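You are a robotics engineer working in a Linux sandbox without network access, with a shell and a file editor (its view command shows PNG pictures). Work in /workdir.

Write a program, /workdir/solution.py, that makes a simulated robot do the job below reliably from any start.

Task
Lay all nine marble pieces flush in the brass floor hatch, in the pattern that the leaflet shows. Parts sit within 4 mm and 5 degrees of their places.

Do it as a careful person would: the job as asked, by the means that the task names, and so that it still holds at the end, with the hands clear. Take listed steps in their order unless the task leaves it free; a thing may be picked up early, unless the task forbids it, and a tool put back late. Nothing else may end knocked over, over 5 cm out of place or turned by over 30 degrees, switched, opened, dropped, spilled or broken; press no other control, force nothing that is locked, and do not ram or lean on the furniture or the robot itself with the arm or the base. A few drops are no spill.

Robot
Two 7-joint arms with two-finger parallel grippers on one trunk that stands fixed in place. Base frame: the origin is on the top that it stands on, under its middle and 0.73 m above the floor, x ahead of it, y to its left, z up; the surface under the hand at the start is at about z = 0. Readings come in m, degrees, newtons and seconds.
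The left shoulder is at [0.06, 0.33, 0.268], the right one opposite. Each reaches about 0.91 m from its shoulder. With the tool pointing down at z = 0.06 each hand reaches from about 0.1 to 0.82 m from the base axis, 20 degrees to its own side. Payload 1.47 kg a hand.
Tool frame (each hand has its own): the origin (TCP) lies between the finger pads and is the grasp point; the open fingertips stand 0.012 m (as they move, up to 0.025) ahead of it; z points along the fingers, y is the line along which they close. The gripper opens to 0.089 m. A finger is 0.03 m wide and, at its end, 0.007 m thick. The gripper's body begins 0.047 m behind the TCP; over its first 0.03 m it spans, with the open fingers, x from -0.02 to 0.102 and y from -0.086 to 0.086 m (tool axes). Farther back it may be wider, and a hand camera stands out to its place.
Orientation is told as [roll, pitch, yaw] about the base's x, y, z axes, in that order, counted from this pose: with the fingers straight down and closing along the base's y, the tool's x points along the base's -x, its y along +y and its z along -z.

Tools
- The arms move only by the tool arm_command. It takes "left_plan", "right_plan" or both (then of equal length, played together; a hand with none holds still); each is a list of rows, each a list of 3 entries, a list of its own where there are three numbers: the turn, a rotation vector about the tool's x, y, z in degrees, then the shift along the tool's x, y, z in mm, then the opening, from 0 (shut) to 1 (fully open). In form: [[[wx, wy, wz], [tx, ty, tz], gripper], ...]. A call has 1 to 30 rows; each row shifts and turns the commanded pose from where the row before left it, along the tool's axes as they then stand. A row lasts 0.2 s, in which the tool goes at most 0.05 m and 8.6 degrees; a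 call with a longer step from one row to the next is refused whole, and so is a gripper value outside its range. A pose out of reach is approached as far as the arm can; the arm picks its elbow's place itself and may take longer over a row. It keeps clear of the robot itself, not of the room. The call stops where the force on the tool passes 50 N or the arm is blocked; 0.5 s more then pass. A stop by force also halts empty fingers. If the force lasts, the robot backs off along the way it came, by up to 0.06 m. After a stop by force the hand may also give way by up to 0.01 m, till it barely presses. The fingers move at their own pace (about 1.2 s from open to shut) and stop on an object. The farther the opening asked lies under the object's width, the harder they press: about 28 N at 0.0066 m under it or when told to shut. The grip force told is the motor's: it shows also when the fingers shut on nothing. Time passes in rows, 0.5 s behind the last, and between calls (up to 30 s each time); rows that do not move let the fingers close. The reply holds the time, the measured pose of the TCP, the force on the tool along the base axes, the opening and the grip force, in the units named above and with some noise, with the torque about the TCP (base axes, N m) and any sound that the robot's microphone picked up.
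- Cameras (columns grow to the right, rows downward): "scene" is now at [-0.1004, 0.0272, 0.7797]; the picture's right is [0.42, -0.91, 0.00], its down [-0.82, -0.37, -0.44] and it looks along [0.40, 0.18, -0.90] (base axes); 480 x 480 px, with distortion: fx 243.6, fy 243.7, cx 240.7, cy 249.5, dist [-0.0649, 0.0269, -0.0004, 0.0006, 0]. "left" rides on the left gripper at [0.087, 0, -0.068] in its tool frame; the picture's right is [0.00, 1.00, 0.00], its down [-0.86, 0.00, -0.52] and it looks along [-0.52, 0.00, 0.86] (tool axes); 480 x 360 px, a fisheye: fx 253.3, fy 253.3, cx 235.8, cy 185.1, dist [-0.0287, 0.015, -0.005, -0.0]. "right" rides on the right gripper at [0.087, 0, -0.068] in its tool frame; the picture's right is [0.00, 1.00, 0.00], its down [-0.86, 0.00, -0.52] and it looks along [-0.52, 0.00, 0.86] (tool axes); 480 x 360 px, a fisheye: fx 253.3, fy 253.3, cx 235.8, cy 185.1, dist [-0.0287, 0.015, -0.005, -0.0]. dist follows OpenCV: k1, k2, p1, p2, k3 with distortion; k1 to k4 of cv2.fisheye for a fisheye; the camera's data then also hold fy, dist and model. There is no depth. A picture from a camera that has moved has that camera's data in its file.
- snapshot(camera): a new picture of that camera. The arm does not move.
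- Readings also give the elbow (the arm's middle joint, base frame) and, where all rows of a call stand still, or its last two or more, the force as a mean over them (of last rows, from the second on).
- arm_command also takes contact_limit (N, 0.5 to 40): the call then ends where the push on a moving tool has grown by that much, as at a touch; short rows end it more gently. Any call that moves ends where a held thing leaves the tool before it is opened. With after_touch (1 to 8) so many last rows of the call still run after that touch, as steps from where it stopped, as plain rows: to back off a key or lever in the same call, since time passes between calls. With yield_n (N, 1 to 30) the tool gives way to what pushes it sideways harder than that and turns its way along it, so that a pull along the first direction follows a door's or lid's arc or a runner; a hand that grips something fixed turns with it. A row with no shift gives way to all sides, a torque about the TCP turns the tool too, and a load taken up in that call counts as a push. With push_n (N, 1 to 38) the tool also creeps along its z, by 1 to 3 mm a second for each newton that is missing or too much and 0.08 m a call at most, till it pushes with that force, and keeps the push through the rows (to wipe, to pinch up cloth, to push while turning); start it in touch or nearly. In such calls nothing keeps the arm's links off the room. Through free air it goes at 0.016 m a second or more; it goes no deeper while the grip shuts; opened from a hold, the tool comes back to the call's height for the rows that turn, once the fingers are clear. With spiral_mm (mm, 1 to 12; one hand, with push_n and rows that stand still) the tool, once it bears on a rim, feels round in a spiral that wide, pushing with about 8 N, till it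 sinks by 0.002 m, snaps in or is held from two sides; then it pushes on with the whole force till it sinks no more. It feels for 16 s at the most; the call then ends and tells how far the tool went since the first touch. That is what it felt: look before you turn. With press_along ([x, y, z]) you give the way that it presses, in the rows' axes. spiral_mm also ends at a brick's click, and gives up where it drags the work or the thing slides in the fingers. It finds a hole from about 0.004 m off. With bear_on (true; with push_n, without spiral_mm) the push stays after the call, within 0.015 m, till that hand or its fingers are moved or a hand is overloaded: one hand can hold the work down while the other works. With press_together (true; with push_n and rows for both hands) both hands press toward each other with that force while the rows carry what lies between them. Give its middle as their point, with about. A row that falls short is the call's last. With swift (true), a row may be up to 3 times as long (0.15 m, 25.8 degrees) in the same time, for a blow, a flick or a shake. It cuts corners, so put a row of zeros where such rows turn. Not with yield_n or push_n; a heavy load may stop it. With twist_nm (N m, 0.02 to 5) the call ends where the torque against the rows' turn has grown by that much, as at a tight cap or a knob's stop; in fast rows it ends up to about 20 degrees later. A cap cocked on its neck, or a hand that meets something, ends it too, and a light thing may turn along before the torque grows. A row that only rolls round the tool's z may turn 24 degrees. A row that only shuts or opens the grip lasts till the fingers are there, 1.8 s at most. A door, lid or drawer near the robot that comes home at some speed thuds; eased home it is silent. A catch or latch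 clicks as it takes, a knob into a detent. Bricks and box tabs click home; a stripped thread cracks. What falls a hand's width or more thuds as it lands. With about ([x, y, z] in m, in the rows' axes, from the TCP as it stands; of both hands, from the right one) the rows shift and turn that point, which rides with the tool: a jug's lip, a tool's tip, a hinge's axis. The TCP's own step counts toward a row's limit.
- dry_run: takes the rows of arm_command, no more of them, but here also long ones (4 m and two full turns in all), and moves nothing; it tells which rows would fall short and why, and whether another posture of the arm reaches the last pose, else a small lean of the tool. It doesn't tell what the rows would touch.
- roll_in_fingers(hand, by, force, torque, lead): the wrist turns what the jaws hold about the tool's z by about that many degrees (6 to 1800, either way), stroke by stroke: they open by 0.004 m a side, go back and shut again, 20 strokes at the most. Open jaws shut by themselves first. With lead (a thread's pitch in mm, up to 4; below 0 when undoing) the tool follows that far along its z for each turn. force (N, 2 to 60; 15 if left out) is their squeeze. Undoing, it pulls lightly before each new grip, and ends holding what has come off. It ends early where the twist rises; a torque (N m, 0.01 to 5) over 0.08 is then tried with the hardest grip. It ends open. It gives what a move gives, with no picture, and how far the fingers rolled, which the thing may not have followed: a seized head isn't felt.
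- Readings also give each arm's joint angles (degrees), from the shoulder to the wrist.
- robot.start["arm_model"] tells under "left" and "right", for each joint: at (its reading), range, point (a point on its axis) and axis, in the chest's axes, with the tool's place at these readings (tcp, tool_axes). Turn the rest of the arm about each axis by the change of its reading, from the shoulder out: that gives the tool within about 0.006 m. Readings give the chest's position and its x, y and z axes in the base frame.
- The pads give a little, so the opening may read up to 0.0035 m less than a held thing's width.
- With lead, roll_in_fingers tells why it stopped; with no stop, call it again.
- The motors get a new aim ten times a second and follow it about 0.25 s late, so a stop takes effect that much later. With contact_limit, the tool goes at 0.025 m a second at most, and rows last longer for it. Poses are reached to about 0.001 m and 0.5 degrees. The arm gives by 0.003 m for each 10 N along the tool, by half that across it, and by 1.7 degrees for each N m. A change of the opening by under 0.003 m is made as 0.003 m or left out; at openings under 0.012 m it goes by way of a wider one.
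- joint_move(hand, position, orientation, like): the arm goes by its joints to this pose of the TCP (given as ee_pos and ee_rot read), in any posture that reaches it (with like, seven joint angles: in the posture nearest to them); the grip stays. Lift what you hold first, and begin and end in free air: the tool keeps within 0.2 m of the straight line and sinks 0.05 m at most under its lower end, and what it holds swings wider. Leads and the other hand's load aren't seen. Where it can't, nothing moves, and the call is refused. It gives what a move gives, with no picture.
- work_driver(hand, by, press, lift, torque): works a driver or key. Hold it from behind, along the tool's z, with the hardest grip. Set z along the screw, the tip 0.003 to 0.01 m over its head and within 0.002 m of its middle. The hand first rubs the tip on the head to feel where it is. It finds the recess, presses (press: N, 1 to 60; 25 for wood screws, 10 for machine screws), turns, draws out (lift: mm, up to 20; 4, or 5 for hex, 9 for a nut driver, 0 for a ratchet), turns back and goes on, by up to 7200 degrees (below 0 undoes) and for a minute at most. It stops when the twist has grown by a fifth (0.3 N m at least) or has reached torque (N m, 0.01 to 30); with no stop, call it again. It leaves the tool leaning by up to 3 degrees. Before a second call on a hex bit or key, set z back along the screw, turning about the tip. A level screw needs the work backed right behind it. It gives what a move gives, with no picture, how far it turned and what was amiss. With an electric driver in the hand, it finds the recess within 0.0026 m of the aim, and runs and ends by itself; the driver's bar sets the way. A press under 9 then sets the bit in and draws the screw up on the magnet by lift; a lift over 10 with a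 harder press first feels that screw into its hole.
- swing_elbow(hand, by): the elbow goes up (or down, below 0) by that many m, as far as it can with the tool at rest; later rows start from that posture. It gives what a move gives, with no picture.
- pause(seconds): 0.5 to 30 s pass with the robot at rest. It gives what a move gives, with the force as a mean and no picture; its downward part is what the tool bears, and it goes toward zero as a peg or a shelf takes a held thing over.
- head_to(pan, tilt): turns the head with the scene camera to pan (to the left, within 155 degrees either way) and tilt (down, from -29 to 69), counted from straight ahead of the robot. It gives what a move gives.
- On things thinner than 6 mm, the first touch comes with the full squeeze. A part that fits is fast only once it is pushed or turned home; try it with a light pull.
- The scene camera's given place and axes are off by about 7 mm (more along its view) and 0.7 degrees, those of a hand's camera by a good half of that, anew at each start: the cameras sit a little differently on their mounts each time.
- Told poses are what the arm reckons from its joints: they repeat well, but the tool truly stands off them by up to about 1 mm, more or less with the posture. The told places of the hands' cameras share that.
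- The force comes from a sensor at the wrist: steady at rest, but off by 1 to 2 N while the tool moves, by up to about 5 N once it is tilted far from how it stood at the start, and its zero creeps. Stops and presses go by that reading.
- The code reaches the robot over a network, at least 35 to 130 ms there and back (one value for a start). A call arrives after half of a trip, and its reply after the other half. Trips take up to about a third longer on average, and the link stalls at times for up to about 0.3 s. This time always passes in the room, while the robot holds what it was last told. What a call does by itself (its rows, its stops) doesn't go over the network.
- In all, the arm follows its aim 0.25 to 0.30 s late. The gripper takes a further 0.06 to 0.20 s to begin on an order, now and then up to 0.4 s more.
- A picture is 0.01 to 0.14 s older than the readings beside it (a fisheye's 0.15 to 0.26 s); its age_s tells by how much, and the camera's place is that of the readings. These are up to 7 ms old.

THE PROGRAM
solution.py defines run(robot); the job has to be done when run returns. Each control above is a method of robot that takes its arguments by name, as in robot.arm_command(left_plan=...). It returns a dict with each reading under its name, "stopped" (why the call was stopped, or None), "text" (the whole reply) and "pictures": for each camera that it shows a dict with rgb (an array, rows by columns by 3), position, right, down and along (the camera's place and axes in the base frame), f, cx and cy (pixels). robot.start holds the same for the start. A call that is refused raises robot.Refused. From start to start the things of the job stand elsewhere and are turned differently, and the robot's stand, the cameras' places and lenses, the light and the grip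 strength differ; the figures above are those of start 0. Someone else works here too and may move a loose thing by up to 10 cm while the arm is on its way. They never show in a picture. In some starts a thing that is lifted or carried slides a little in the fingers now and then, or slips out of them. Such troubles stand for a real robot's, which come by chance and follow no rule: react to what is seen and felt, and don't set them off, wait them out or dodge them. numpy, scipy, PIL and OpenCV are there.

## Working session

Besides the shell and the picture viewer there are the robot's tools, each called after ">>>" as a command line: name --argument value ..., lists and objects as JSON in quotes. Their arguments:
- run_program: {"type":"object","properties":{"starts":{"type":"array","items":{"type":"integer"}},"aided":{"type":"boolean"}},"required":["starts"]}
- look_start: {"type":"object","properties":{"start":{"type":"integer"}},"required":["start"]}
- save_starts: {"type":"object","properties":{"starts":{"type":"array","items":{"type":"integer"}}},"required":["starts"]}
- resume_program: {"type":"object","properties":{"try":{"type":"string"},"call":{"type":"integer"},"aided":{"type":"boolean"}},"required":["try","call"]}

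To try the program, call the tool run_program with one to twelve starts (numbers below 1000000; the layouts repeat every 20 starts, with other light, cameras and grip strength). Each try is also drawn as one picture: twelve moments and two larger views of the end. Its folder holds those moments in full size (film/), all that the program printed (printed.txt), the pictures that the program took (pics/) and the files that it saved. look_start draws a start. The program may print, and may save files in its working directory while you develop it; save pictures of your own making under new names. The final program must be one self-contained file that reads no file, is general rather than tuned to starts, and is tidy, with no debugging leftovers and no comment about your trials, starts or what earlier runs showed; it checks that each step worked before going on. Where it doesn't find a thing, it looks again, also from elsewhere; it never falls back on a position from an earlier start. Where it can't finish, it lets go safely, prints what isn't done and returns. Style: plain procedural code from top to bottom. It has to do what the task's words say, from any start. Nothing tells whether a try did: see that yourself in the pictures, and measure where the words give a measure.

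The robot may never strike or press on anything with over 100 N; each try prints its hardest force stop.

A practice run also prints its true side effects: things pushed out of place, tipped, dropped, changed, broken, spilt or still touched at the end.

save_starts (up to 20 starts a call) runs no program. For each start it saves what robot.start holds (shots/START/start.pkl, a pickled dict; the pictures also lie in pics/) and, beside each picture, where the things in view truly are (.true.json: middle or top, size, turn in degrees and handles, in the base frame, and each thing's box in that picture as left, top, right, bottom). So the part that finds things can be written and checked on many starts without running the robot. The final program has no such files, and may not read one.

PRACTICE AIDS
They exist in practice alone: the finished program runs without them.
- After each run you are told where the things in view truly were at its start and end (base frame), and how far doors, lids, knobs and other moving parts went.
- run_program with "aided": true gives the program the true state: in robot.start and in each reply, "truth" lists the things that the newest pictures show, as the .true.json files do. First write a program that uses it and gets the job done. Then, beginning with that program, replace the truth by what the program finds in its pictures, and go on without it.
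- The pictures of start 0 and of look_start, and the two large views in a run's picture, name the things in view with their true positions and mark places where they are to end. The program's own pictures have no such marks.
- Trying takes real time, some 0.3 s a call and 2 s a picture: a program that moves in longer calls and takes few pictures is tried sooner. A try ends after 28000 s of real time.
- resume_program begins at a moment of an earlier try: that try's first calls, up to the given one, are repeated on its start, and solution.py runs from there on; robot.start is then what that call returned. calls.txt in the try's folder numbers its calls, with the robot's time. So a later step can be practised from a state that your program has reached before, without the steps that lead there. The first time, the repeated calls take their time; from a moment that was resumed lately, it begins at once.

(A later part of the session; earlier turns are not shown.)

View /workdir/runs/033_start141/pics/000_scene.png

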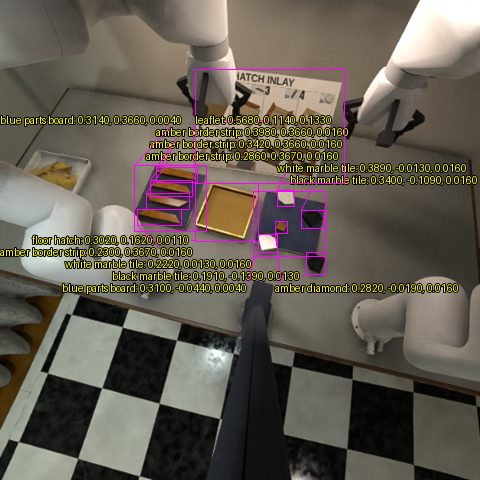

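```bash
cd /workdir && cat src/a_geom.py src/b_fit.py
```

```text
"""Lays the nine marble pieces in the brass floor hatch, in the leaflet's order and pattern.

Lengths are in metres, angles in degrees, poses are 4 x 4 matrices in the base frame.
"""
import itertools

import cv2
import numpy as np
from scipy.spatial.transform import Rotation

MM = 0.001
THICK = 16 * MM
BOARD_TOP = 8 * MM
RIM_TOP = 22 * MM
RIM_OUTER = 81 * MM
RIM_INNER = 76 * MM
WALL = 75.3 * MM
STRIP = MM * np.array([[-74.3, -12.2], [74.3, -12.2], [49.9, 12.2], [-49.9, 12.2]])
TILE = MM * np.array([[24.7, 24.7], [-24.7, 24.7], [-24.7, -6.0], [-6.0, -24.7], [24.7, -24.7]])
SQUARE = np.array([[1.0, 1.0], [-1.0, 1.0], [-1.0, -1.0], [1.0, -1.0]])
OUTLINE = {"strip": STRIP, "white": TILE, "black": TILE, "diamond": 13.1 * MM * SQUARE}
WIDTH = {kind: np.ptp(outline[:, 1]) for kind, outline in OUTLINE.items()}
# The leaflet is a tent; this is its printed side, from the middle of its foot.
LEAFLET = np.array([[0.0, 0.21, 0.0], [0.0, -0.21, 0.0], [0.135, -0.21, 0.265], [0.135, 0.21, 0.265]])


# ---------------------------------------------------------------- poses and outlines

def pose(x=0.0, y=0.0, z=0.0, yaw=0.0, pitch=0.0, roll=0.0):
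    T = np.eye(4)
    T[:3, :3] = Rotation.from_euler("xyz", [roll, pitch, yaw], degrees=True).as_matrix()
    T[:3, 3] = x, y, z
    return T


def nudge(step):
    """The pose of a shift (first three numbers) and a rotation vector in radians (last three)."""
    T = np.eye(4)
    T[:3, :3] = Rotation.from_rotvec(step[3:]).as_matrix()
    T[:3, 3] = step[:3]
    return T


def step_of(T):
    return np.concatenate([T[:3, 3], Rotation.from_matrix(T[:3, :3]).as_rotvec()])


def inverse(T):
    return np.linalg.inv(T)


def apply(T, points):
    return points @ T[:3, :3].T + T[:3, 3]


def unit(v):
    return v / np.maximum(np.linalg.norm(v, axis=-1, keepdims=True), 1e-12)


def wrap(angle, period=360):
    return (angle + period / 2) % period - period / 2


def yaw_of(T):
    return np.degrees(np.arctan2(T[1, 0], T[0, 0]))


def level_pose(T, z):
    return pose(T[0, 3], T[1, 3], z, yaw_of(T))


def tilt_of(T):
    return np.degrees(np.arccos(min(1.0, abs(T[2, 2]))))


def stands(T):
    """Whether a piece in that pose stands on its side."""
    return tilt_of(T) > 70


def apart(a, b):
    """The distance between two poses, seen from above."""
    return np.hypot(*(a - b)[:2, 3])


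def at_height(outline, z):
    return np.column_stack([outline, np.full(len(outline), z)])


def corners(kind):
    return np.vstack([at_height(OUTLINE[kind], z) for z in (THICK / 2, -THICK / 2)])


def side_normals(outline):
    along = unit(np.roll(outline, -1, 0) - outline)
    return np.column_stack([along[:, 1], -along[:, 0]])


def along_outline(outline, spacing, margin=0.0):
    """Evenly spaced points on a closed outline, each with the number of its side."""
    points, sides = [], []
    for i, (a, b) in enumerate(zip(outline, np.roll(outline, -1, 0))):
        length = np.linalg.norm(b - a)
        count = max(3, int(length / spacing))
        points.append(a + np.linspace(margin, length - margin, count)[:, None] * (b - a) / length)
        sides += [i] * count
    return np.vstack(points), np.array(sides)


# ---------------------------------------------------------------- edge models

def edge_ring(outline, z, face, spacing, inward=False, tint=(0, 0, 0)):
    """Rows of (point, direction, normal of the level face, normal of the side face, tint) round an outline.

    The tint is a mix of red, green and blue that has to fall off across the edge, away from the body.
    """
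    points, sides = along_outline(outline, spacing, 2.5 * MM)
    normal = at_height(side_normals(outline)[sides], 0.0)
    rows = at_height(points, z), np.cross([0, 0, 1], normal), [0, 0, face], -normal if inward else normal, tint
    return np.stack(np.broadcast_arrays(*rows), 1)


def piece_edges(kind):
    """A piece's upper and lower edges; the tiles and the diamond are undercut."""
    spacing = {"strip": 4 * MM, "diamond": 2 * MM}.get(kind, 3 * MM)
    top, bottom = (edge_ring(OUTLINE[kind], face * THICK / 2, face, spacing) for face in (1, -1))
    top[:, 0] -= 0.15 * MM * top[:, 3]
    bottom[:, 0] -= (0.3 if kind == "strip" else 1.0) * MM * bottom[:, 3]
    return np.vstack([top, bottom])


def corner_edges(kind):
    """The short edges that join a piece's top to its underside."""
    normals = at_height(side_normals(OUTLINE[kind]), 0.0)
    return np.array([[[x, y, z], [0, 0, 1], before, after, [0, 0, 0]] for z in np.linspace(-6 * MM, 6 * MM, 7)
                     for (x, y), before, after in zip(OUTLINE[kind], np.roll(normals, 1, 0), normals)])


def leaflet_edges():
    sheet = pose(pitch=-np.degrees(np.arctan2(LEAFLET[2, 2], LEAFLET[2, 0])))[:3, :3]
    return edge_ring((LEAFLET @ sheet)[:, :2], 0.0, 1, 10 * MM) @ sheet.T


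EDGES = {kind: piece_edges(kind) for kind in OUTLINE}
EDGES["leaflet"] = leaflet_edges()
BRASS_TINT = (0, 2, -1)
EDGES["hatch"] = np.vstack([edge_ring(RIM_OUTER * SQUARE, 0.0, 1, 5 * MM, tint=BRASS_TINT),
                            edge_ring(RIM_INNER * SQUARE, 0.0, 1, 5 * MM, inward=True, tint=BRASS_TINT),
                            edge_ring(RIM_OUTER * SQUARE, -RIM_TOP, -1, 10 * MM)])


# ---------------------------------------------------------------- pictures

def to_pixels(view, points):
    """Projects base frame points through the view's lens."""
    local = (points - view["pose"][:3, 3]) @ view["pose"][:3, :3]
    x, y, z = local[..., 0], local[..., 1], local[..., 2]
    k = view["dist"]
    if view["model"] == "fisheye":
        radius = np.maximum(np.hypot(x, y), 1e-9)
        angle = np.minimum(np.arctan2(radius, z), np.pi / 2)
        a2 = angle * angle
        scale = angle * (1 + a2 * (k[0] + a2 * (k[1] + a2 * (k[2] + a2 * k[3])))) / radius
        u, v = x * scale, y * scale
    else:
        a, b = x / np.maximum(z, 1e-3), y / np.maximum(z, 1e-3)
        r2 = a * a + b * b
        scale = 1 + r2 * (k[0] + r2 * (k[1] + r2 * k[4]))
        u = a * scale + 2 * k[2] * a * b + k[3] * (r2 + 2 * a * a)
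        v = b * scale + 2 * k[3] * a * b + k[2] * (r2 + 2 * b * b)
    return np.stack([view["f"] * u + view["cx"], view["fy"] * v + view["cy"]], -1)


def sample(image, pixels, how=cv2.INTER_LINEAR):
    flat = np.clip(pixels, -999, 9999).astype(np.float32).reshape(len(pixels), -1, 2)
    return cv2.remap(image, flat, None, how).reshape(pixels.shape[:-1] + image.shape[2:])


def cover(view, points, margin=3):
    """The view with the convex body spanned by the points blanked out."""
    pairs = points[:, None, None] + np.linspace(0, 1, 5)[:, None] * (points[None, :, None] - points[:, None, None])
    hull = cv2.convexHull(np.round(to_pixels(view, pairs.reshape(-1, 3))).astype(np.int32))
    clear = view["clear"].copy()
    cv2.fillConvexPoly(clear, hull, 0)
    cv2.polylines(clear, [hull], True, 0, 2 * margin)
    return dict(view, clear=clear)


def fingertip_reach(width):
    """How far the fingertips stand ahead of the TCP; the jaws swing on 55 mm links."""
    return np.sqrt((55 * MM) ** 2 - ((width - 19 * MM) / 2) ** 2) - 30 * MM


def box(xs, ys, zs):
    return np.array([[x, y, z] for x in xs for y in ys for z in zs])


def finger_boxes(width):
    """Boxes in the tool frame round each finger's pad and round its knuckle."""
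    tip, boxes = fingertip_reach(width), []
    for side in (1, -1):
        inner = side * width / 2
        boxes.append(np.vstack([box([-16 * MM, 16 * MM], [inner, inner + side * thick], [tip - back])
                                for thick, back in MM * np.array([(8, 0), (11, 8), (11, 40)])]))
        boxes.append(np.vstack([box([-18 * MM, 18 * MM], [inner, inner + side * 16 * MM], [tip - 30 * MM]),
                                box([-20 * MM, 20 * MM], [side * 15 * MM, inner + side * 50 * MM], [-47 * MM])]))
    return boxes


def make_view(picture, mount=np.eye(4), tool=None, width=None):
    """A picture with its camera's pose and masks: what the lens shows well, and what of that is clear of fingers."""
    camera = np.eye(4)
    camera[:3, :3] = Rotation.from_matrix(np.column_stack([picture[k] for k in ("right", "down", "along")])).as_matrix()
    camera[:3, 3] = picture["position"]
    rows, columns = picture["rgb"].shape[:2]
    clear = np.zeros((rows, columns), np.uint8)
    clear[4:-4, 4:-4] = 1
    view = {key: picture[key] for key in ("f", "fy", "cx", "cy", "dist", "model")}
    view.update(pose=camera @ mount, image=picture["rgb"].astype(np.float32), lens=clear, clear=clear, tool=tool)
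    if tool is not None:
        v, u = np.mgrid[:rows, :columns]
        clear[(np.hypot(u - view["cx"], v - view["cy"]) > 245) | (v > rows - 30)] = 0
        for body in finger_boxes(width):
            view = cover(view, apply(tool, body), 4)
    return view


# ---------------------------------------------------------------- fitting a model to edges

PROFILE_STEP = 0.5


def trace(view, edges, T, reach):
    """Looks across each visible model edge.

    Gives the edge strength at offsets of -reach to reach pixels, and how many pixels the edge
    moves for a small step of the model's pose and of the camera's pose.
    """
    points = apply(T, edges[:, 0])
    to_eye = unit(view["pose"][:3, 3] - points) @ T[:3, :3]
    level, side = (to_eye * edges[:, 2]).sum(1), (to_eye * edges[:, 3]).sum(1)
    pixels = to_pixels(view, points)
    seen = ((level > 0) | (side > 0.12)) & (sample(view["clear"], pixels[:, None], cv2.INTER_NEAREST)[:, 0] > 0)
    if not seen.any():
        return np.zeros((0, int(2 * reach / PROFILE_STEP) + 1)), np.zeros((0, 6)), np.zeros((0, 6)), edges[:0]
    points, pixels, edges = points[seen], pixels[seen], edges[seen]
    slope = np.stack([to_pixels(view, points + 1e-4 * axis) - pixels for axis in T[:3, :3].T], 2) / 1e-4
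    tangent = unit(np.einsum("nij,nj->ni", slope, edges[:, 1]))
    normal = tangent[:, ::-1] * [1, -1]
    normal[np.einsum("ni,nij,nj->n", normal, slope, edges[:, 3]) < 0] *= -1
    offsets = np.arange(-reach - 1, reach + 1.01, PROFILE_STEP)
    grid = (pixels[:, None, None] + offsets[:, None, None] * normal[:, None, None]
            + np.arange(-2, 3)[:, None] * tangent[:, None, None])
    colour = np.sqrt(np.maximum(sample(view["image"], grid, cv2.INTER_CUBIC).mean(2), 0) + 10)
    change = colour[:, 4:] - colour[:, :-4]
    strength = np.linalg.norm(change, axis=2) * (np.einsum("nki,ni->nk", change, edges[:, 4]) <= 0)
    pull = np.einsum("ni,nij->nj", normal, slope)
    by_model = np.hstack([pull, np.cross(edges[:, 0], pull)])
    in_camera = inverse(view["pose"]) @ T
    pull = pull @ in_camera[:3, :3].T
    by_camera = -np.hstack([pull, np.cross(apply(in_camera, edges[:, 0]), pull)])
    return strength, by_model, by_camera, edges


def peaks(strength):
    """The strength at its local maxima, and their offsets in pixels."""
    before, middle, after = strength[:, :-2], strength[:, 1:-1], strength[:, 2:]
    height = np.where((middle >= before) & (middle > after), middle, 0.0)
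    fine = 0.5 * (before - after) / np.minimum(before - 2 * middle + after, -1e-6)
    offset = (np.arange(middle.shape[1]) - middle.shape[1] // 2 + np.clip(fine, -1, 1)) * PROFILE_STEP
    return height, offset


def weight_of(height):
    """Counts a clear edge as 1 and grain as 0."""
    return height ** 2 / (height ** 2 + 0.6 ** 2)


def nearest_edges(strength):
    """For each profile the offset of the edge that belongs to it, and how clear that edge is."""
    height, offset = peaks(strength)
    best = np.argmax(weight_of(height) * np.exp(-offset ** 2 / 4.5), 1)
    rows = np.arange(len(best))
    return offset[rows, best], weight_of(height[rows, best])


def search_step(traces, spread, pixel_tolerance, random):
    """The pose step, among many drawn within the spread, that lays most of the model on edges."""
    height, _ = peaks(np.vstack([t[0] for t in traces]))
    slopes = np.vstack([t[1] for t in traces])
    bins = np.arange(height.shape[1])
    bell = np.exp(-0.5 * ((bins[:, None] - bins) * PROFILE_STEP / pixel_tolerance) ** 2)
    reward = np.pad((weight_of(height)[:, None, :] * bell).max(2), ((0, 0), (1, 1)))
    rows = np.arange(len(reward))

    def score(steps):
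        columns = np.rint(steps @ slopes.T / PROFILE_STEP).astype(int) + reward.shape[1] // 2
        return reward[rows, np.clip(columns, 0, reward.shape[1] - 1)].mean(1) - 0.002 * ((steps / spread) ** 2).sum(1)

    steps = random.normal(size=(1500, 6)) * spread
    steps[0] = 0
    for scale in (0.5, 0.35, 0.25, 0.15, 0.1, 0.05):
        best = steps[np.argsort(-score(steps))[:40]]
        scatter = random.normal(size=(600, 6)) * spread * scale * (random.random((600, 6)) < 0.6)
        steps = np.vstack([best, np.repeat(best, 15, 0) + scatter])
    return steps[np.argmax(score(steps))]


def fit(views, edges, guess, doubt):
    """Fits a model to the views, from a guess with that doubt along and about the model's three axes.

    Gives the pose and the share of the model's visible edges that the pictures bear out.
    """
    spread = np.concatenate([doubt[:3], np.radians(doubt[3:])]) + 1e-6
    random = np.random.default_rng(0)
    T = guess
    for scale, tolerance in ((1.0, 1.5), (0.4, 0.9)):
        slopes = np.vstack([trace(view, edges, T, 1)[1] for view in views])
        if len(slopes) < 12:
            return guess, 0.0
        reach = int(np.clip(3 * np.linalg.norm(slopes * spread * scale, axis=1).mean(), 3, 30))
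        T = T @ nudge(search_step([trace(view, edges, T, reach) for view in views], spread * scale, tolerance, random))
    for _ in range(6):
        traces = [trace(view, edges, T, 3) for view in views]
        slopes = np.vstack([t[1] for t in traces])
        if len(slopes) < 12:
            return guess, 0.0
        offset, clarity = nearest_edges(np.vstack([t[0] for t in traces]))
        weight = clarity / (1 + (offset / 0.6) ** 2)
        drift = step_of(inverse(guess) @ T)
        T = T @ nudge(np.linalg.solve(slopes.T * weight @ slopes + np.diag(1 / spread ** 2),
                                      slopes.T @ (weight * offset) - drift / spread ** 2))
    return T, float(np.mean(clarity * np.exp(-offset ** 2 / 2)))


def fit_mount(views, hatch):
    """Finds how a hand camera truly sits on its mount, and the hatch's pose, from several views of the hatch."""
    spread = np.array([0.02, 0.02, 0.5 * MM, 1e-5, 1e-5, 0.1] + [4 * MM] * 3 + [0.007] * 3)
    mount = np.eye(4)
    for _ in range(3):
        rows, wanted = [], []
        for view in (dict(view, pose=view["pose"] @ mount) for view in views):
            T, support = fit([view], EDGES["hatch"], hatch, [4 * MM, 4 * MM, 4 * MM, 0.3, 0.3, 1])
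            if support > 0.4:
                strength, by_model, by_camera, _ = trace(view, EDGES["hatch"], T, 3)
                offset, clarity = nearest_edges(strength)
                weight = np.sqrt(clarity / (1 + (offset / 0.6) ** 2))
                rows.append(np.hstack([by_model, by_camera]) * weight[:, None])
                wanted.append((offset + by_model @ step_of(inverse(hatch) @ T) + by_camera @ step_of(mount)) * weight)
        if len(rows) < 3:
            return None
        rows, wanted = np.vstack(rows + [np.diag(3 / spread)]), np.concatenate(wanted + [np.zeros(12)])
        step = np.linalg.lstsq(rows, wanted, rcond=None)[0]
        mount, hatch = nudge(step[6:]), level_pose(hatch @ nudge(step[:6]), RIM_TOP)
    return mount, hatch
```

```bash
cd /workdir && cat src/c_find.py src/d_move.py
```

```text
# ---------------------------------------------------------------- finding things

WORKSPACE = np.array([[0.0, -0.5], [0.64, 0.72]])
CELL = 2 * MM
BRASS_REDNESS = 1.13
# How a piece may lean where it has come to rest on an edge.
STEEP_LEANS = {kind: [pose(roll=sign * angle) for sign in (1, -1)] + [pose(pitch=sign * angle) for sign in pitches]
               for kind, angle, pitches in (("strip", 28, ()), ("white", 25, (1, -1)), ("black", 25, (1, -1)),
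                                            ("diamond", 45, (1, -1)))}


def likeness(kind, rgb):
    """A value that is higher by 1 or more on a thing of this kind than on what lies round it."""
    tone = np.sqrt(np.maximum(rgb, 0) + 10)
    if kind == "hatch":
        return (tone[..., 1] - tone[..., 2]) / 1.5
    if kind == "white":
        return tone.min(-1) / 1.3
    if kind == "black":
        return -tone.max(-1) / 1.3
    return (tone[..., 0] - tone[..., 1]) / 0.8


def probes(kind):
    """Pairs of points just inside and just outside the outline of a kind."""
    outline = RIM_OUTER * SQUARE if kind == "hatch" else OUTLINE[kind]
    spacing, gap = {"hatch": (20 * MM, 5 * MM), "strip": (10 * MM, 3 * MM)}.get(kind, (8 * MM, 3 * MM))
    points, sides = along_outline(outline, spacing, 5 * MM)
    normals = side_normals(outline)[sides]
    return at_height(points - gap * normals, 0.0), at_height(points + gap * normals, 0.0)


def upper_face(kind, T):
    """The map from a piece's outline to the face that it turns up."""
    if stands(T):
        return level_pose(T, T[2, 3] + WIDTH[kind] / 2) @ np.diag([1, THICK / WIDTH[kind], 1, 1])
    return T @ pose(z=THICK / 2)


def contrast(view, kind, T):
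    """The share of a piece's outline along which the view shows the right step in colour."""
    inner, outer = (to_pixels(view, apply(upper_face(kind, T), p))[:, None] for p in probes(kind))
    seen = (sample(view["clear"], inner, cv2.INTER_NEAREST) & sample(view["clear"], outer, cv2.INTER_NEAREST)) > 0
    step = likeness(kind, sample(view["image"], inner)) - likeness(kind, sample(view["image"], outer))
    return float(np.mean(np.clip(step, -0.5, 1) * seen))


def tones_on(view, kind, T):
    """The tones of those points on a piece's upper face that are in view."""
    points = np.vstack([probes(kind)[0] * scale for scale in (0.4, 0.8)])
    pixels = to_pixels(view, apply(upper_face(kind, T), points))[:, None]
    seen = sample(view["clear"], pixels, cv2.INTER_NEAREST)[:, 0] > 0
    return np.sqrt(sample(view["image"], pixels)[seen, 0] + 10)


def has_colour(view, kind, T):
    """Whether the view shows the kind's colour at that pose.

    Amber is redder than brass, or pink under glare. The tiles are grey, and glare leaves part of a black one dark.
    """
    tones = tones_on(view, kind, T)
    if len(tones) < 10:
        return False
    red, green, blue = np.median(tones, 0)
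    cast = view["brass"] / BRASS_REDNESS
    if kind in ("strip", "diamond"):
        pink = red - green * cast > max(0.8, 0.75 * (green - blue))
        return pink or red / green > view["brass"] + 0.045
    darkest = np.percentile(tones.mean(1), 15) / np.sqrt(np.median(view["image"][view["clear"] > 0]) + 10)
    return np.ptp([red / cast, green, blue * cast]) < 2.6 and (darkest > 0.95 if kind == "white" else darkest < 1.1)


def candidates(view, kind, count, area=WORKSPACE):
    """The places in the area where the view, seen from above, looks most like the kind: (score, x, y, yaw)."""
    pad = 64
    xs, ys = (np.arange(low - pad * CELL, high + pad * CELL, CELL) for low, high in area.T)
    pixels = to_pixels(view, np.stack(np.broadcast_arrays(xs[:, None], ys, RIM_TOP), -1))
    seen = sample(view["clear"], pixels, cv2.INTER_NEAREST) > 0
    value = np.where(seen, likeness(kind, sample(view["image"], pixels)), np.nan).astype(np.float32)
    shape = (len(xs) - 2 * pad, len(ys) - 2 * pad)
    best, best_yaw = np.zeros(shape, np.float32), np.zeros(shape)
    period, step = {"hatch": (90, 3), "strip": (360, 4), "diamond": (90, 15)}.get(kind, (360, 10))
    for yaw in range(0, period, step):
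        inner, outer = (np.rint(apply(pose(yaw=yaw), p)[:, :2] / CELL).astype(int) + pad for p in probes(kind))
        score = np.zeros(shape, np.float32)
        for (a, b), (c, d) in zip(inner, outer):
            difference = value[a:a + shape[0], b:b + shape[1]] - value[c:c + shape[0], d:d + shape[1]]
            score += np.clip(cv2.patchNaNs(difference, 0.0), -0.5, 1)
        best_yaw[score > best] = yaw
        best = np.maximum(best, score)
    best = cv2.GaussianBlur(best / len(inner), (0, 0), 0.7)
    found = []
    for _ in range(count):
        i, j = np.unravel_index(np.argmax(best), shape)
        if best[i, j] > 0.45:
            found.append((float(best[i, j]), xs[i + pad], ys[j + pad], best_yaw[i, j]))
        cv2.circle(best, (int(j), int(i)), 14, 0, -1)
    return found


def find_hatch(view):
    """The pose of the middle of the hatch's rim, with its x axis as near to straight ahead as may be."""
    for score, x, y, yaw in candidates(view, "hatch", 1):
        if score > 0.6:
            return pose(x, y, RIM_TOP, wrap(yaw, 90))
    return None


def find_leaflet(view):
    """The pose of the middle of the leaflet's foot, from the pale sheet's outline round its drawings."""
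    along, sheet = np.linspace(0.05, 0.95, 9), LEAFLET[[1, 3]] - LEAFLET[0]
    spots = [(u, v) for u in along for v in (0, 1)] + [(u, v) for u in (0, 1) for v in along]
    outward = np.array([[(u == 1) - 1.0 * (u == 0), (v == 1) - 1.0 * (v == 0)] for u, v in spots]) * [0.02, 0.03]
    inner, outer = (LEAFLET[0] + (np.array(spots) + sign * outward) @ sheet for sign in (-0.6, 1))
    drawings = LEAFLET[0] + np.array([[u, v] for u in (0.14, 0.38, 0.62, 0.86) for v in (0.2, 0.62)]) @ sheet
    tone = np.sqrt(view["image"] + 10)
    bright = tone.sum(2)
    warm = cv2.GaussianBlur(tone[..., 0] - tone[..., 2], (0, 0), 2)
    warm -= np.median(warm)
    feet = np.array([[x, y, 0] for x in np.arange(0.3, 0.75, 0.006) for y in np.arange(-0.3, 0.6, 0.008)])
    best = (0.45, None)
    for yaw in range(-36, 37, 3):
        spots_in, spots_out, spots_drawn = (to_pixels(view, feet[:, None] + apply(pose(yaw=yaw), p))
                                            for p in (inner, outer, drawings))
        score = 0.7 * np.clip((sample(bright, spots_in) - sample(bright, spots_out)) / 3, -0.5, 1).mean(1)
        score += 0.3 * np.clip(sample(warm, spots_drawn), 0, 1).mean(1)
        if score.max() > best[0]:
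            best = (score.max(), pose(*feet[np.argmax(score)], yaw))
    return best[1]


def find_board(views, area):
    """The outline of the parts board in the area, from its blue top, or None."""
    xs, ys = (np.arange(low, high, CELL) for low, high in area.T)
    grid = np.stack(np.broadcast_arrays(xs[:, None], ys, BOARD_TOP), -1)
    blue = np.full(grid.shape[:2], -np.inf)
    for view in views:
        pixels = to_pixels(view, grid)
        tone = np.sqrt(sample(cv2.GaussianBlur(view["image"], (0, 0), 1), pixels) + 10)
        seen = sample(view["clear"], pixels, cv2.INTER_NEAREST) > 0
        blue[seen] = np.maximum(blue, tone[..., 2] - tone[..., 0])[seen]
    if np.isfinite(blue).mean() < 0.7:
        return None
    table, board = np.percentile(blue[np.isfinite(blue)], [50, 95])
    mask = cv2.morphologyEx((blue > (table + 2 * board) / 3).astype(np.uint8), cv2.MORPH_OPEN, np.ones((3, 3)))
    patches = cv2.connectedComponents(cv2.dilate(mask, np.ones((15, 15))))[1] * mask
    if board - table < 0.7 or not patches.any():
        return None
    largest = patches == 1 + np.argmax(np.bincount(patches.ravel())[1:])
    middle, size, yaw = cv2.minAreaRect(grid[largest][:, :2].astype(np.float32))
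    return apply(pose(*middle, 0.0, yaw), at_height(SQUARE * (np.array(size) / 2 + 6 * MM), 0.0))[:, :2]


def support_of(fitted):
    return fitted[1]


def rests_on_something(kind, T):
    """Whether a leaning pose is plausible: no corner under the table, and a rise of about a board's thickness."""
    underside = apply(T, at_height(OUTLINE[kind], -THICK / 2))[:, 2]
    return np.ptp(underside) > 6 * MM and underside.min() > -3 * MM


def fit_lying(views, kind, guess, shift, any_way_round):
    """Fits a piece that lies flat or leans on something."""
    turns = {"strip": (0, 180), "diamond": (0,)}.get(kind, (0, 90, 180, 270)) if any_way_round else (0,)
    doubt = [shift, shift, 3 * MM, 10, 4, 2] if kind == "strip" else [shift, shift, 3 * MM, 9, 9, 5]
    first = max((fit(views, EDGES[kind], guess @ pose(yaw=turn), doubt) for turn in turns), key=support_of)
    leaning = max(first, fit(views, EDGES[kind], first[0], doubt), key=support_of)
    level = level_pose(leaning[0], leaning[0][2, 3])
    flat = fit(views, EDGES[kind], level, [1.5 * MM, 1.5 * MM, 3 * MM, 0, 0, 1.5])
    leans = [(leaning, 0.04)]
    if max(support_of(flat), support_of(leaning)) < 0.8:
        # A steep lean is looked for on the same line of sight, at the height that it would give the piece.
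        sight = level[:3, 3] - views[-1]["pose"][:3, 3]
        for lean in STEEP_LEANS[kind]:
            rise = -apply(lean, corners(kind))[:, 2].min() - level[2, 3]
            leans.append((fit(views, EDGES[kind], pose(*(sight * rise / sight[2])) @ level @ lean, doubt), 0.08))
    plausible = [(flat, 0.0)] + [(fitted, margin) for fitted, margin in leans if rests_on_something(kind, fitted[0])]
    return max(plausible, key=lambda entry: support_of(entry[0]) - entry[1])[0]


def fit_standing(views, kind, guess):
    """Fits a strip or the diamond that stands on its side."""
    edges = np.vstack([EDGES[kind], corner_edges(kind)])
    turns = [pose(roll=90), pose(roll=-90) if kind == "strip" else pose(yaw=90, roll=90)]
    doubt = [5 * MM, 4 * MM, 5 * MM, 0, 2 if kind == "strip" else 4, 0]
    return max((fit(views, edges, level_pose(guess, guess[2, 3]) @ turn, doubt) for turn in turns), key=support_of)


def fit_piece(views, kind, guess, shift=3 * MM, any_way_round=False):
    """Fits a loose piece however it has come to rest. Gives its pose and support."""
    lying = fit_lying(views, kind, level_pose(guess, guess[2, 3]) if stands(guess) else guess, shift, any_way_round)
    if kind in ("white", "black"):
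        return lying
    standing = fit_standing(views, kind, guess if stands(guess) else lying[0])
    return standing if support_of(standing) > max(support_of(lying) + 0.04, 0.6) else lying


def gap_between(a, b):
    """The width of the gap between two convex outlines; below 0 where they overlap."""
    def beyond(first, second):
        normals = side_normals(first)
        return ((second @ normals.T).min(0) - (first * normals).sum(1)).max()
    return max(beyond(a, b), beyond(b, a))


def footprint(kind, T):
    """A piece's outline as seen from above."""
    return cv2.convexHull(apply(T, corners(kind))[:, :2].round(4).astype(np.float32))[:, 0].astype(float)


def sinks_into(kind, T, others):
    """Whether a fitted pose overlaps one of the other pieces (kind, pose) without lying on top of it."""
    return any(gap_between(footprint(kind, T), footprint(k, other)) < -6 * MM and T[2, 3] < other[2, 3] + 6 * MM
               for k, other in others)


def find_pieces(views, kind, count, taken, area=WORKSPACE):
    """Up to count pieces of a kind, best first, that do not coincide with any of the taken (kind, pose)."""
    spots = [spot for view in views for spot in candidates(view, kind, count + 5, area)]
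    guesses = []
    for _, x, y, yaw in sorted(spots, reverse=True):
        guess = pose(x, y, RIM_TOP - THICK / 2, yaw)
        if not any(apart(guess, other) < 8 * MM for other in guesses + [T for k, T in taken if k == kind]):
            guesses.append(guess)
    scored = []
    for guess in guesses[:2 * count + 4]:
        T, support = fit_piece(views, kind, guess, 4 * MM, any_way_round=True)
        colour = max(contrast(view, kind, T) * has_colour(view, kind, T) for view in views)
        # Glare washes a black tile out, so a clear outline makes up for weak contrast.
        needed = 0.25 if kind == "black" and support > 0.8 else 0.55
        if support > 0.6 and colour > needed and -2 * MM < T[2, 3] < 50 * MM:
            scored.append((support + colour, T))
    found = []
    for _, T in sorted(scored, key=lambda s: -s[0]):
        if not sinks_into(kind, T, taken + [(kind, other) for other in found]):
            found.append(T)
    return found[:count]


# ---------------------------------------------------------------- moving the hands

SIDE = {"left": 1, "right": -1}
OTHER = {"left": "right", "right": "left"}
SHOULDER = {hand: np.array([0.06, 0.33 * side, 0.268]) for hand, side in SIDE.items()}
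DOWN = np.diag([-1.0, 1.0, -1.0, 1.0])
FULL_OPENING = 89 * MM
CARRY_HEIGHT = 0.078
# At this height the fingers pass over the leaflet and the wrist stays under the shelf on the wall.
TOP_HEIGHT = 0.3
# An arm's usual joint angles when it reaches toward the middle of the table.
POSTURE = [40, -5, 0, 115, 0, 65, -50]

# What the program knows: the last reading and the busy hand; each hand's opening, its camera's mount and how red
# brass looks to it; the poses of the hatch and the leaflet; the boards; the loose pieces and the filled places;
# finds that a closer look did not bear out, tool poses that failed, and the drags and presses already made.
known = {}


def reading(hand, name):
    return known["reading"][hand + "_" + name]


def wrench(hand):
    return np.concatenate([reading(hand, "wrist_force"), reading(hand, "wrist_torque")])


def tool_pose(hand):
    roll, pitch, yaw = reading(hand, "ee_rot")
    return pose(*reading(hand, "ee_pos"), yaw, pitch, roll) @ DOWN


def upright(x, y, z, heading, lean=0.0):
    """A tool pose pointing down; with lean the camera's side rises."""
    return pose(x, y, z, heading, lean) @ DOWN


def heading_of(tool):
    return yaw_of(tool @ DOWN)


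def raised(T, by):
    return pose(z=by) @ T


def raised_to(T, height):
    return raised(T, max(0.0, height - T[2, 3]))


def backed_off(tool, by):
    return tool @ pose(z=-by)


def mismatch(a, b):
    """How far two poses are apart, with a turn counted at an arm of 0.1 m."""
    step = step_of(inverse(a) @ b)
    return np.linalg.norm(step[:3]) + 0.1 * np.linalg.norm(step[3:])


def bearing(hand, tool):
    x, y = tool[:2, 3] - SHOULDER[hand][:2]
    return np.degrees(np.arctan2(y, x))


def wrist_angle(hand, tool):
    """Where the wrist stands in its one turn of travel, from 0 to 360."""
    return (heading_of(tool) - bearing(hand, tool)) % 360


def interpolate(hand, waypoints, step=40 * MM, turn_step=8.0):
    """Poses from the tool through the waypoints, turning the way round that the wrist allows."""
    path = [tool_pose(hand)]
    wrist = 180 + SIDE[hand] * reading(hand, "joint angles")[6]
    wrist += wrap(wrist_angle(hand, path[0]) - wrist)
    for goal in waypoints:
        start = path[-1]
        turn = wrap(heading_of(goal) - heading_of(start))
        wrist += turn - wrap(bearing(hand, goal) - bearing(hand, start))
        detour = 360 * (int(wrist < -12) - int(wrist > 372)) * (mismatch(start, goal) > 40 * MM)
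        turn, wrist = turn + detour, wrist + detour
        lean = step_of(inverse(pose(yaw=turn) @ start) @ goal) * [0, 0, 0, 1, 1, 1]
        distance = np.linalg.norm(goal[:3, 3] - start[:3, 3])
        count = int(np.ceil(max(distance / step, (abs(turn) + np.degrees(np.linalg.norm(lean))) / turn_step) - 1e-6))
        for share in np.arange(1, count + 1) / max(count, 1):
            T = pose(yaw=turn * share) @ start @ nudge(lean * share)
            T[:3, 3] = start[:3, 3] + share * (goal[:3, 3] - start[:3, 3])
            path.append(T)
    return path


def rows_of(path, opening):
    steps = [step_of(inverse(a) @ b) for a, b in zip(path, path[1:])]
    grip = float(np.clip(opening / FULL_OPENING, 0, 1))
    return [[np.degrees(s[3:]).tolist(), (s[:3] / MM).tolist(), grip] for s in steps]


def move(robot, hand, waypoints, step=40 * MM, settle=0, **limits):
    """Moves through the waypoints and rests for settle rows. Tells whether the hand got there unhindered."""
    path = interpolate(hand, waypoints, step)
    path += [path[-1]] * settle
    for first in range(0, len(path) - 1, 30):
        part = path[first:first + 31]
        known["reading"] = robot.arm_command(**{hand + "_plan": rows_of(part, known["opening"][hand])}, **limits)
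        if known["reading"]["stopped"] or mismatch(part[-1], tool_pose(hand)) > 12 * MM:
            return False
    return True


def creep(robot, hand, waypoints, force=3.0, step=1.5 * MM):
    """Moves slowly and stops at a touch. Tells whether nothing was touched."""
    return move(robot, hand, waypoints, step, contact_limit=force)


def set_opening(robot, hand, opening):
    known["opening"][hand] = opening
    move(robot, hand, [], settle=1)


def in_reach(robot, hand, waypoints):
    path = interpolate(hand, waypoints, 80 * MM, 30.0)
    if len(path) > 31:
        path = interpolate(hand, waypoints, 300 * MM, 90.0)
    if len(path) < 2:
        return True
    try:
        return "fall short" not in robot.dry_run(**{hand + "_plan": rows_of(path, known["opening"][hand])})["text"]
    except robot.Refused:
        return False


def look(robot, hand):
    picture = robot.snapshot(camera=hand)["pictures"][hand]
    view = make_view(picture, known["mount"][hand], tool_pose(hand), reading(hand, "gripper_width"))
    return dict(view, brass=known["brass"][hand])


def look_from_head(robot):
    return dict(make_view(robot.snapshot(camera="scene")["pictures"]["scene"]), brass=BRASS_REDNESS)


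def gate(hand):
    """A high pose in front of the hand's own shoulder, where the elbow swings freely."""
    return upright(0.3, 0.27 * SIDE[hand], TOP_HEIGHT, 90 * SIDE[hand])


def rest(hand):
    return upright(0.22, 0.58 * SIDE[hand], TOP_HEIGHT, 90 * SIDE[hand])


def parked(hand):
    return mismatch(tool_pose(hand), rest(hand)) < 15 * MM


def raise_elbow(robot, hand):
    known["reading"] = robot.swing_elbow(hand=hand, by=0.3)


def unwind(robot, hand):
    """Turns the shoulder's joints back to the usual posture, at a reach where that hardly moves the tool."""
    position, heading = [0.4, 0.04 * SIDE[hand], TOP_HEIGHT], 90 * SIDE[hand]
    if move(robot, hand, [upright(*position, heading)]):
        try:
            known["reading"] = robot.joint_move(hand=hand, position=position, orientation=[0, 0, heading], like=POSTURE)
        except robot.Refused as refusal:
            print("The arm keeps its posture:", refusal)


def park(robot, hand):
    """Takes the hand up and out to its own side, in the usual posture and with the elbow upright."""
    if not parked(hand):
        move(robot, hand, [raised_to(tool_pose(hand), TOP_HEIGHT)])
        if move(robot, hand, [gate(hand)]):
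            if reading(hand, "joint angles")[1] > 0:
                unwind(robot, hand)
            if move(robot, hand, [gate(hand), rest(hand)]):
                raise_elbow(robot, hand)


def take_turn(robot, hand):
    """Makes room for this hand, and brings it forward if it is parked or its shoulder has wound itself round."""
    park(robot, OTHER[hand])
    known["busy"] = hand
    if reading(hand, "joint angles")[0] > 170 or reading(hand, "joint angles")[2] > 120:
        park(robot, hand)
    if parked(hand):
        move(robot, hand, [gate(hand)])
        raise_elbow(robot, hand)


# ---------------------------------------------------------------- keeping clear

def lattice(xs, ys, zs, spacing):
    return box(*(np.linspace(a, b, 2 + int(abs(b - a) / spacing)) for a, b in (xs, ys, zs)))


# The gripper's knuckles, its camera and the wrist, as points in the tool frame.
HAND_BODY = np.vstack([lattice((-0.02, 0.02), (-0.086, 0.086), (-0.047, -0.11), 0.03),
                       lattice((0.02, 0.105), (-0.04, 0.04), (-0.047, -0.12), 0.03),
                       lattice((-0.045, 0.045), (-0.05, 0.05), (-0.11, -0.3), 0.05)])


def distance_to(points, outline, T, bottom, top):
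    """How far the points keep from a prism on the outline; below 0 where one is inside."""
    local = apply(inverse(T), points)
    normals = side_normals(outline)
    beside = (local[:, :2] @ normals.T - (outline * normals).sum(1)).max(1)
    return np.maximum(beside, np.maximum(bottom - local[:, 2], local[:, 2] - top)).min()


def room_by_leaflet(points):
    section = np.array([[0.0, 0.0], [0.193, 0.0], LEAFLET[2, ::2]])
    return distance_to(points, section, known["leaflet"] @ pose(roll=90), -0.21, 0.21)


def room_by_robot(hand, points):
    """How far the points keep from the arm's own foot, from the other arm and from the head's post."""
    columns = np.array([SHOULDER[hand][:2], SHOULDER[OTHER[hand]][:2], [0.0, 0.0]])
    return (np.linalg.norm(points[:, None, :2] - columns, axis=2) - [0.066, 0.1, 0.05]).min()


def room_by_pieces(points, pieces):
    """How far the points keep from the pieces (kind, pose), from the hatch's walls and from the boards.

    The boards count as a little lower than they are, since a fingertip may come down on one.
    """
    wall = np.array([[RIM_OUTER, RIM_OUTER], [WALL, RIM_OUTER], [WALL, -RIM_OUTER], [RIM_OUTER, -RIM_OUTER]])
    room = [distance_to(points, wall, known["hatch"] @ pose(yaw=yaw), -RIM_TOP, 0.0) for yaw in (0, 90, 180, 270)]
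    room += [distance_to(points, board, np.eye(4), -1.0, BOARD_TOP - 2.5 * MM) for board in known["boards"].values()]
    return min(room + [distance_to(points, OUTLINE[kind], T, -THICK / 2, THICK / 2) for kind, T in pieces])


def wrist_of(tool):
    return tool[:3, 3] - 0.247 * tool[:3, 2]


def room_in_reach(hand, tool):
    """How far the wrist keeps from the arm's folded and stretched limits, and from the other arm."""
    own, other = wrist_of(tool) - SHOULDER[hand], wrist_of(tool) - SHOULDER[OTHER[hand]]
    span = np.hypot(np.hypot(*own[:2]) - 0.076, own[2])
    return min(span - 0.095, 0.645 - span, np.hypot(*other[:2]) - 0.24)


def awkwardness(hand, tool):
    """Small for a tool pose with room to spare, more as it gets tight, infinite where it can't be."""
    body = apply(tool, HAND_BODY)
    leaflet, reach, columns = room_by_leaflet(body), room_in_reach(hand, tool), room_by_robot(hand, body)
    floor = body[:, 2].min() - 33 * MM
    if leaflet < 5 * MM or reach < 0 or columns < 0 or floor < 0:
        return np.inf
    wrist = abs(wrist_angle(hand, tool) - 180)
    shortfalls = [1 - leaflet / 0.06, 1 - reach / 0.04, 1 - columns / 0.04, 1 - floor / 0.025, (wrist - 155) / 40]
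    return sum(max(0.0, s) for s in shortfalls) + np.hypot(*(tool[:3, 3] - SHOULDER[hand])[:2])


def take_route(robot, hand, goal, height, load, onward):
    """Goes to the goal by the first route, at that height or more, that is clear of the leaflet and in reach."""
    start, body = tool_pose(hand), np.vstack([HAND_BODY, load])
    at_start, at_goal = (room_by_leaflet(apply(T, body)) for T in (start, goal))
    needed = min(27 * MM, at_start, at_goal) - 2 * MM
    if at_goal < 3 * MM:
        return False
    middle = (start[1, 3] + goal[1, 3]) / 2
    spots = [(0.3, start[1, 3]), (0.26, middle), (0.27, 0.05), (0.3, middle)]
    for level in (height, max(height, 0.15), TOP_HEIGHT):
        up, over = (raised_to(T, level) for T in (start, goal))
        turns = [[upright(*spot, up[2, 3], heading_of(T)) for T in (start, goal)] for spot in spots]
        routes = [[up] + turn + [over, goal] for turn in [[]] + turns]
        clear = [route for route in routes
                 if min(room_by_leaflet(apply(T, body)) for T in interpolate(hand, route)) > needed]
        for route in clear[:1] + clear[1:][-1:]:
            if in_reach(robot, hand, route + list(onward)):
                return move(robot, hand, route, settle=1)
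    return False


def travel(robot, hand, goal, height=CARRY_HEIGHT, load=np.zeros((0, 3)), onward=()):
    """Goes to the goal at that height or more. Tells whether the hand got there.

    The load is what the hand holds, as points in the tool frame; the onward poses have to be in reach too.
    An elbow that a reach close to the shoulder has swung aside is set upright before a long way.
    """
    start = tool_pose(hand)
    elbow = apply(pose(yaw=-bearing(hand, start)), reading(hand, "elbow") - SHOULDER[hand])
    if abs(elbow[1]) > 0.13 and apart(start, goal) > 0.08:
        height, spot = max(height, CARRY_HEIGHT), start.copy()
        spot[:3, 3] = *gate(hand)[:2, 3], max(height, start[2, 3])
        if take_route(robot, hand, spot, height, load, ()):
            raise_elbow(robot, hand)
        elif known["reading"]["stopped"]:
            return False
    return take_route(robot, hand, goal, height, load, onward)
```

```bash
cd /workdir && cat src/e_survey.py src/g_job.py
```

```text
# ---------------------------------------------------------------- getting to know the table

# The leaflet's steps: the kind of piece and its places in the hatch's frame.
STEPS = [("strip", [pose(62.5 * MM, 0, -THICK / 2, 90), pose(-62.5 * MM, 0, -THICK / 2, -90)]),
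         ("strip", [pose(0, 62.5 * MM, -THICK / 2, 180), pose(0, -62.5 * MM, -THICK / 2, 0)]),
         ("white", [pose(25 * MM, -25 * MM, -THICK / 2, -90), pose(-25 * MM, 25 * MM, -THICK / 2, 90)]),
         ("black", [pose(25 * MM, 25 * MM, -THICK / 2, 0), pose(-25 * MM, -25 * MM, -THICK / 2, 180)]),
         ("diamond", [pose(0, 0, -THICK / 2, 45)])]
PLACES = [(step, kind, T) for step, (kind, poses) in enumerate(STEPS) for T in poses]


def in_hatch(T):
    """The base frame's pose of a pose in the hatch's frame."""
    return known["hatch"] @ T


def laid_pieces(but=None):
    return [(PLACES[place][1], in_hatch(PLACES[place][2])) for place in known["laid"] if place != but]


def missing(kind):
    """How many pieces of the kind are neither laid nor known to lie somewhere."""
    return sum(k == kind for _, k, _ in PLACES) - sum(k == kind for k, _ in laid_pieces() + known["loose"])


def spot_hatch(robot):
    """Looks for the hatch and the leaflet with the head turned one way after another. Tells whether it found both."""
    hatch = leaflet = None
    for pan, tilt in ((20, 62), (40, 55), (0, 55), (-25, 55), (15, 40), (25, 69), (5, 69)):
        known["reading"] = robot.head_to(pan=pan, tilt=tilt)
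        view = look_from_head(robot)
        hatch = find_hatch(view) if hatch is None else hatch
        leaflet = find_leaflet(view) if leaflet is None else leaflet
        if hatch is not None and leaflet is not None:
            known.update(hatch=hatch, leaflet=leaflet)
            return True
    return False


def fit_hatch(view, guess, shift):
    return fit([view], EDGES["hatch"], guess, [shift, shift, 0.7 * MM, 0.1, 0.1, 0.5])


def follow_hatch(view, shift=3 * MM):
    """Measures the hatch anew, searching the whole view if it has moved by more than about the shift.

    Tells whether it was seen.
    """
    T, support = fit_hatch(view, known["hatch"], shift)
    if support < 0.6:
        guess = find_hatch(view)
        if guess is None:
            return False
        guess = guess @ pose(yaw=90 * round(wrap(yaw_of(known["hatch"]) - yaw_of(guess)) / 90))
        T, support = fit([view], EDGES["hatch"], guess, [4 * MM, 4 * MM, 3 * MM, 0.1, 0.1, 2])
    if support > 0.5:
        known["hatch"] = level_pose(T, RIM_TOP)
    return support > 0.5


def measure_leaflet(views):
    guesses = [known["leaflet"] @ pose(x, y) for x in np.arange(-0.06, 0.061, 0.015) for y in (-0.03, 0, 0.03)]
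    T, support = max((fit(views, EDGES["leaflet"], guess, [8 * MM, 10 * MM, 0, 0, 0, 3]) for guess in guesses),
                     key=support_of)
    if support > 0.55:
        known["leaflet"] = T


def calibrate(robot, hand):
    """Measures the hand camera's mount on the hatch. Tells whether the views then agree."""
    take_turn(robot, hand)
    known["mount"][hand], views = np.eye(4), []
    for heading, height in ((45, 0.2), (0, 0.1), (90, 0.09), (135, 0.15)):
        x, y, _ = known["hatch"][:3, 3]
        if travel(robot, hand, upright(x, y, height, SIDE[hand] * heading), height):
            views.append(look(robot, hand))
            if len(views) == 1 and not follow_hatch(views[0]):
                return False
    result = fit_mount(views, known["hatch"])
    if result is None:
        return False
    mount, hatch = result
    views = [dict(view, pose=view["pose"] @ mount) for view in views]
    known["mount"][hand], known["hatch"] = mount, hatch
    measure_leaflet(views)
    floor = tones_on(views[0], "white", in_hatch(pose(z=-THICK / 2)))
    if len(floor) > 0:
        known["brass"][hand] = np.median(floor[:, 0] / floor[:, 1])
    return all(apart(fit_hatch(view, hatch, 1.5 * MM)[0], hatch) < 1.5 * MM for view in views)


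def around(T, radius=0.16):
    return T[:2, 3] + np.array([[-radius], [radius]])


def false_finds():
    """The finds that a closer look has twice not borne out."""
    return [(kind, T) for i, (kind, T) in enumerate(known["doubted"])
            if any(k == kind and apart(T, other) < 15 * MM for k, other in known["doubted"][:i])]


def without_leaflet(view):
    """The view with the leaflet blanked out band by band, so that its drawings aren't taken for pieces."""
    for y in np.linspace(-0.175, 0.175, 6):
        view = cover(view, apply(known["leaflet"] @ pose(y=y), LEAFLET * [1, 1 / 6, 1]))
    return view


def note_pieces(views, area=WORKSPACE):
    """Adds the missing pieces that the views show to the loose ones; black first, as it may look white in glare."""
    views = [without_leaflet(view) for view in views]
    for kind in ("strip", "black", "white", "diamond"):
        if missing(kind) > 0:
            found = find_pieces(views, kind, missing(kind), laid_pieces() + known["loose"] + false_finds(), area)
            known["loose"] += [(kind, T) for T in found]


def look_from(robot, hand, stations):
    """Views from those of the stations that the hand can get to."""
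    take_turn(robot, hand)
    known["opening"][hand] = FULL_OPENING
    views = [look(robot, hand) for station in stations if travel(robot, hand, station, min(0.2, station[2, 3]))]
    if not views:
        park(robot, hand)
    return views


def survey(robot, hand, shift=0.0):
    """Looks over the hand's side of the table, and the board there, from three places."""
    side = SIDE[hand]
    stations = [upright(x + shift, known["hatch"][1, 3] + side * (out - 2 * shift), 0.26, side * 90, 20)
                for x, out in ((0.33, 0.17), (0.27, 0.3), (0.33, 0.43))]
    views = look_from(robot, hand, stations)
    board = find_board([without_leaflet(view) for view in views], around(in_hatch(pose(y=0.24 * side)), 0.21))
    if board is not None:
        known["boards"][hand] = board
    note_pieces(views)


def look_around(robot, hand, T):
    """Looks at the table round a pose from two sides."""
    x, y = np.clip(T[0, 3], 0.24, known["leaflet"][0, 3] - 0.06), T[1, 3]
    stations = [upright(x, y, 0.17, SIDE[hand] * heading) for heading in (135, 45)]
    note_pieces(look_from(robot, hand, stations), around(T))


def search(robot, kind):
    """Looks for the missing pieces of a kind from more and more places, beginning under the busy hand."""
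    busy = known["busy"]
    for T in (tool_pose(busy), known["hatch"]):
        if missing(kind) > 0:
            look_around(robot, busy, T)
    for shift in (0.0, 0.05, -0.05):
        for hand in (known["busy"], OTHER[known["busy"]]):
            if missing(kind) > 0:
                survey(robot, hand, shift)
    if missing(kind) > 0:
        known["doubted"] = []
        park(robot, known["busy"])
        note_pieces([look_from_head(robot)])


# ---------------------------------------------------------------- the job

MOST_TRIES = 45


def get_ready(robot):
    """Finds the hatch, sets up both hand cameras and looks for the pieces. Tells whether the hatch was found."""
    for hand in ("left", "right", "left"):
        park(robot, hand)
    if not spot_hatch(robot):
        return False
    for hand in ("right", "left"):
        for _ in range(3):
            if calibrate(robot, hand):
                break
            park(robot, hand)
            spot_hatch(robot)
        survey(robot, hand)
    return True


def empty_places():
    return [place for place in range(len(PLACES)) if place not in known["laid"]]


def carry_out(robot, index, hand, grasp, place):
    kind, T = known["loose"][index]
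    take_turn(robot, hand)
    tool, known["opening"][hand] = gripped_as(T) @ grasp, opening_for(kind, T, grasp)
    first, *onward = [viewpoint(hand, tool, number) for number in range(3)] + [tool]
    if not travel(robot, hand, first, 0.11, onward=onward):
        known["failed"].append((hand, tool))
        park(robot, hand)
        return
    held = pick(robot, hand, index, grasp)
    if held is None:
        known["failed"].append((hand, tool))
    elif place is None:
        set_aside(robot, hand, kind, held)
    elif kind == "diamond" and known["turnovers"] < 4 and upside_down(look(robot, hand), held):
        turn_over(robot, hand)
    else:
        lay(robot, hand, kind, held, place)


def advance(robot):
    """One try at the leaflet's earliest unfinished step. Pieces that lie in the hatch's way come first."""
    step, kind, _ = PLACES[empty_places()[0]]
    places = [place for place in empty_places() if PLACES[place][0] == step]
    if missing(kind) > 0:
        search(robot, kind)
    astray = [i for i, (k, T) in enumerate(known["loose"]) if gap_between(footprint(k, T), hatch_footprint()) < -3 * MM]
    wanted = astray or [i for i, (k, _) in enumerate(known["loose"]) if k == kind]
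    for index in wanted:
        if stands(known["loose"][index][1]):
            topple(robot, index)
            return
    for index, place in itertools.product(astray, empty_places()):
        if lies_at(*known["loose"][index], place) and known["pressed"].count(place) < 2:
            known["pressed"].append(place)
            press_on(robot, *known["loose"].pop(index), place)
            return
    plan = best_plan(wanted, places)
    if plan is not None:
        carry_out(robot, *plan)
    elif wanted:
        drag_clear(robot, wanted[0])


def inspect(robot):
    """Looks at the hatch from three sides. A place counts as filled if its colour is right in all the views.

    Where the views disagree, the place is felt with the fingertips.
    """
    hand = known["busy"]
    x, y, _ = known["hatch"][:3, 3]
    views = look_from(robot, hand, [upright(x, y, 0.13, SIDE[hand] * heading) for heading in (0, 90, 150)])
    follows = any(follow_hatch(view) for view in views[::-1])
    for place, (kind, T) in list(zip(known["laid"], laid_pieces())):
        votes = sum(has_colour(view, kind, T) for view in views)
        if votes < 3:
            known["laid"].remove(place)
            if votes > 0 or not follows:
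                press_on(robot, kind, T, place)


def withdraw(robot, hand):
    """Sets down what the hand may still hold, and parks it."""
    width = reading(hand, "gripper_width")
    if width > known["opening"][hand] + 6 * MM:
        creep(robot, hand, [raised(tool_pose(hand), 25 * MM - tool_pose(hand)[2, 3])], 3, 3 * MM)
        set_opening(robot, hand, width + JAW_PLAY)
    park(robot, hand)


def run(robot):
    known.update(reading=robot.start, busy="left", hatch=None, leaflet=None, boards={},
                 loose=[], laid=[], doubted=[], failed=[], pressed=[], dragged=[], turnovers=0,
                 opening={hand: FULL_OPENING for hand in SIDE}, mount={hand: np.eye(4) for hand in SIDE},
                 brass={hand: BRASS_REDNESS for hand in SIDE})
    try:
        for _ in range(MOST_TRIES if get_ready(robot) else 0):
            advance(robot)
            if not empty_places():
                inspect(robot)
            if not empty_places():
                break
    except robot.Refused as refusal:
        print("The robot refused a call:", refusal)
    for hand in (known["busy"], OTHER[known["busy"]]):
        withdraw(robot, hand)
    if known["hatch"] is None:
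        print("Not done: the hatch or the leaflet was not found, and no piece is laid.")
    elif empty_places():
        print("Not done: these pieces are not laid:", ", ".join(PLACES[place][1] for place in empty_places()))
    else:
        print("All nine pieces are laid.")
```

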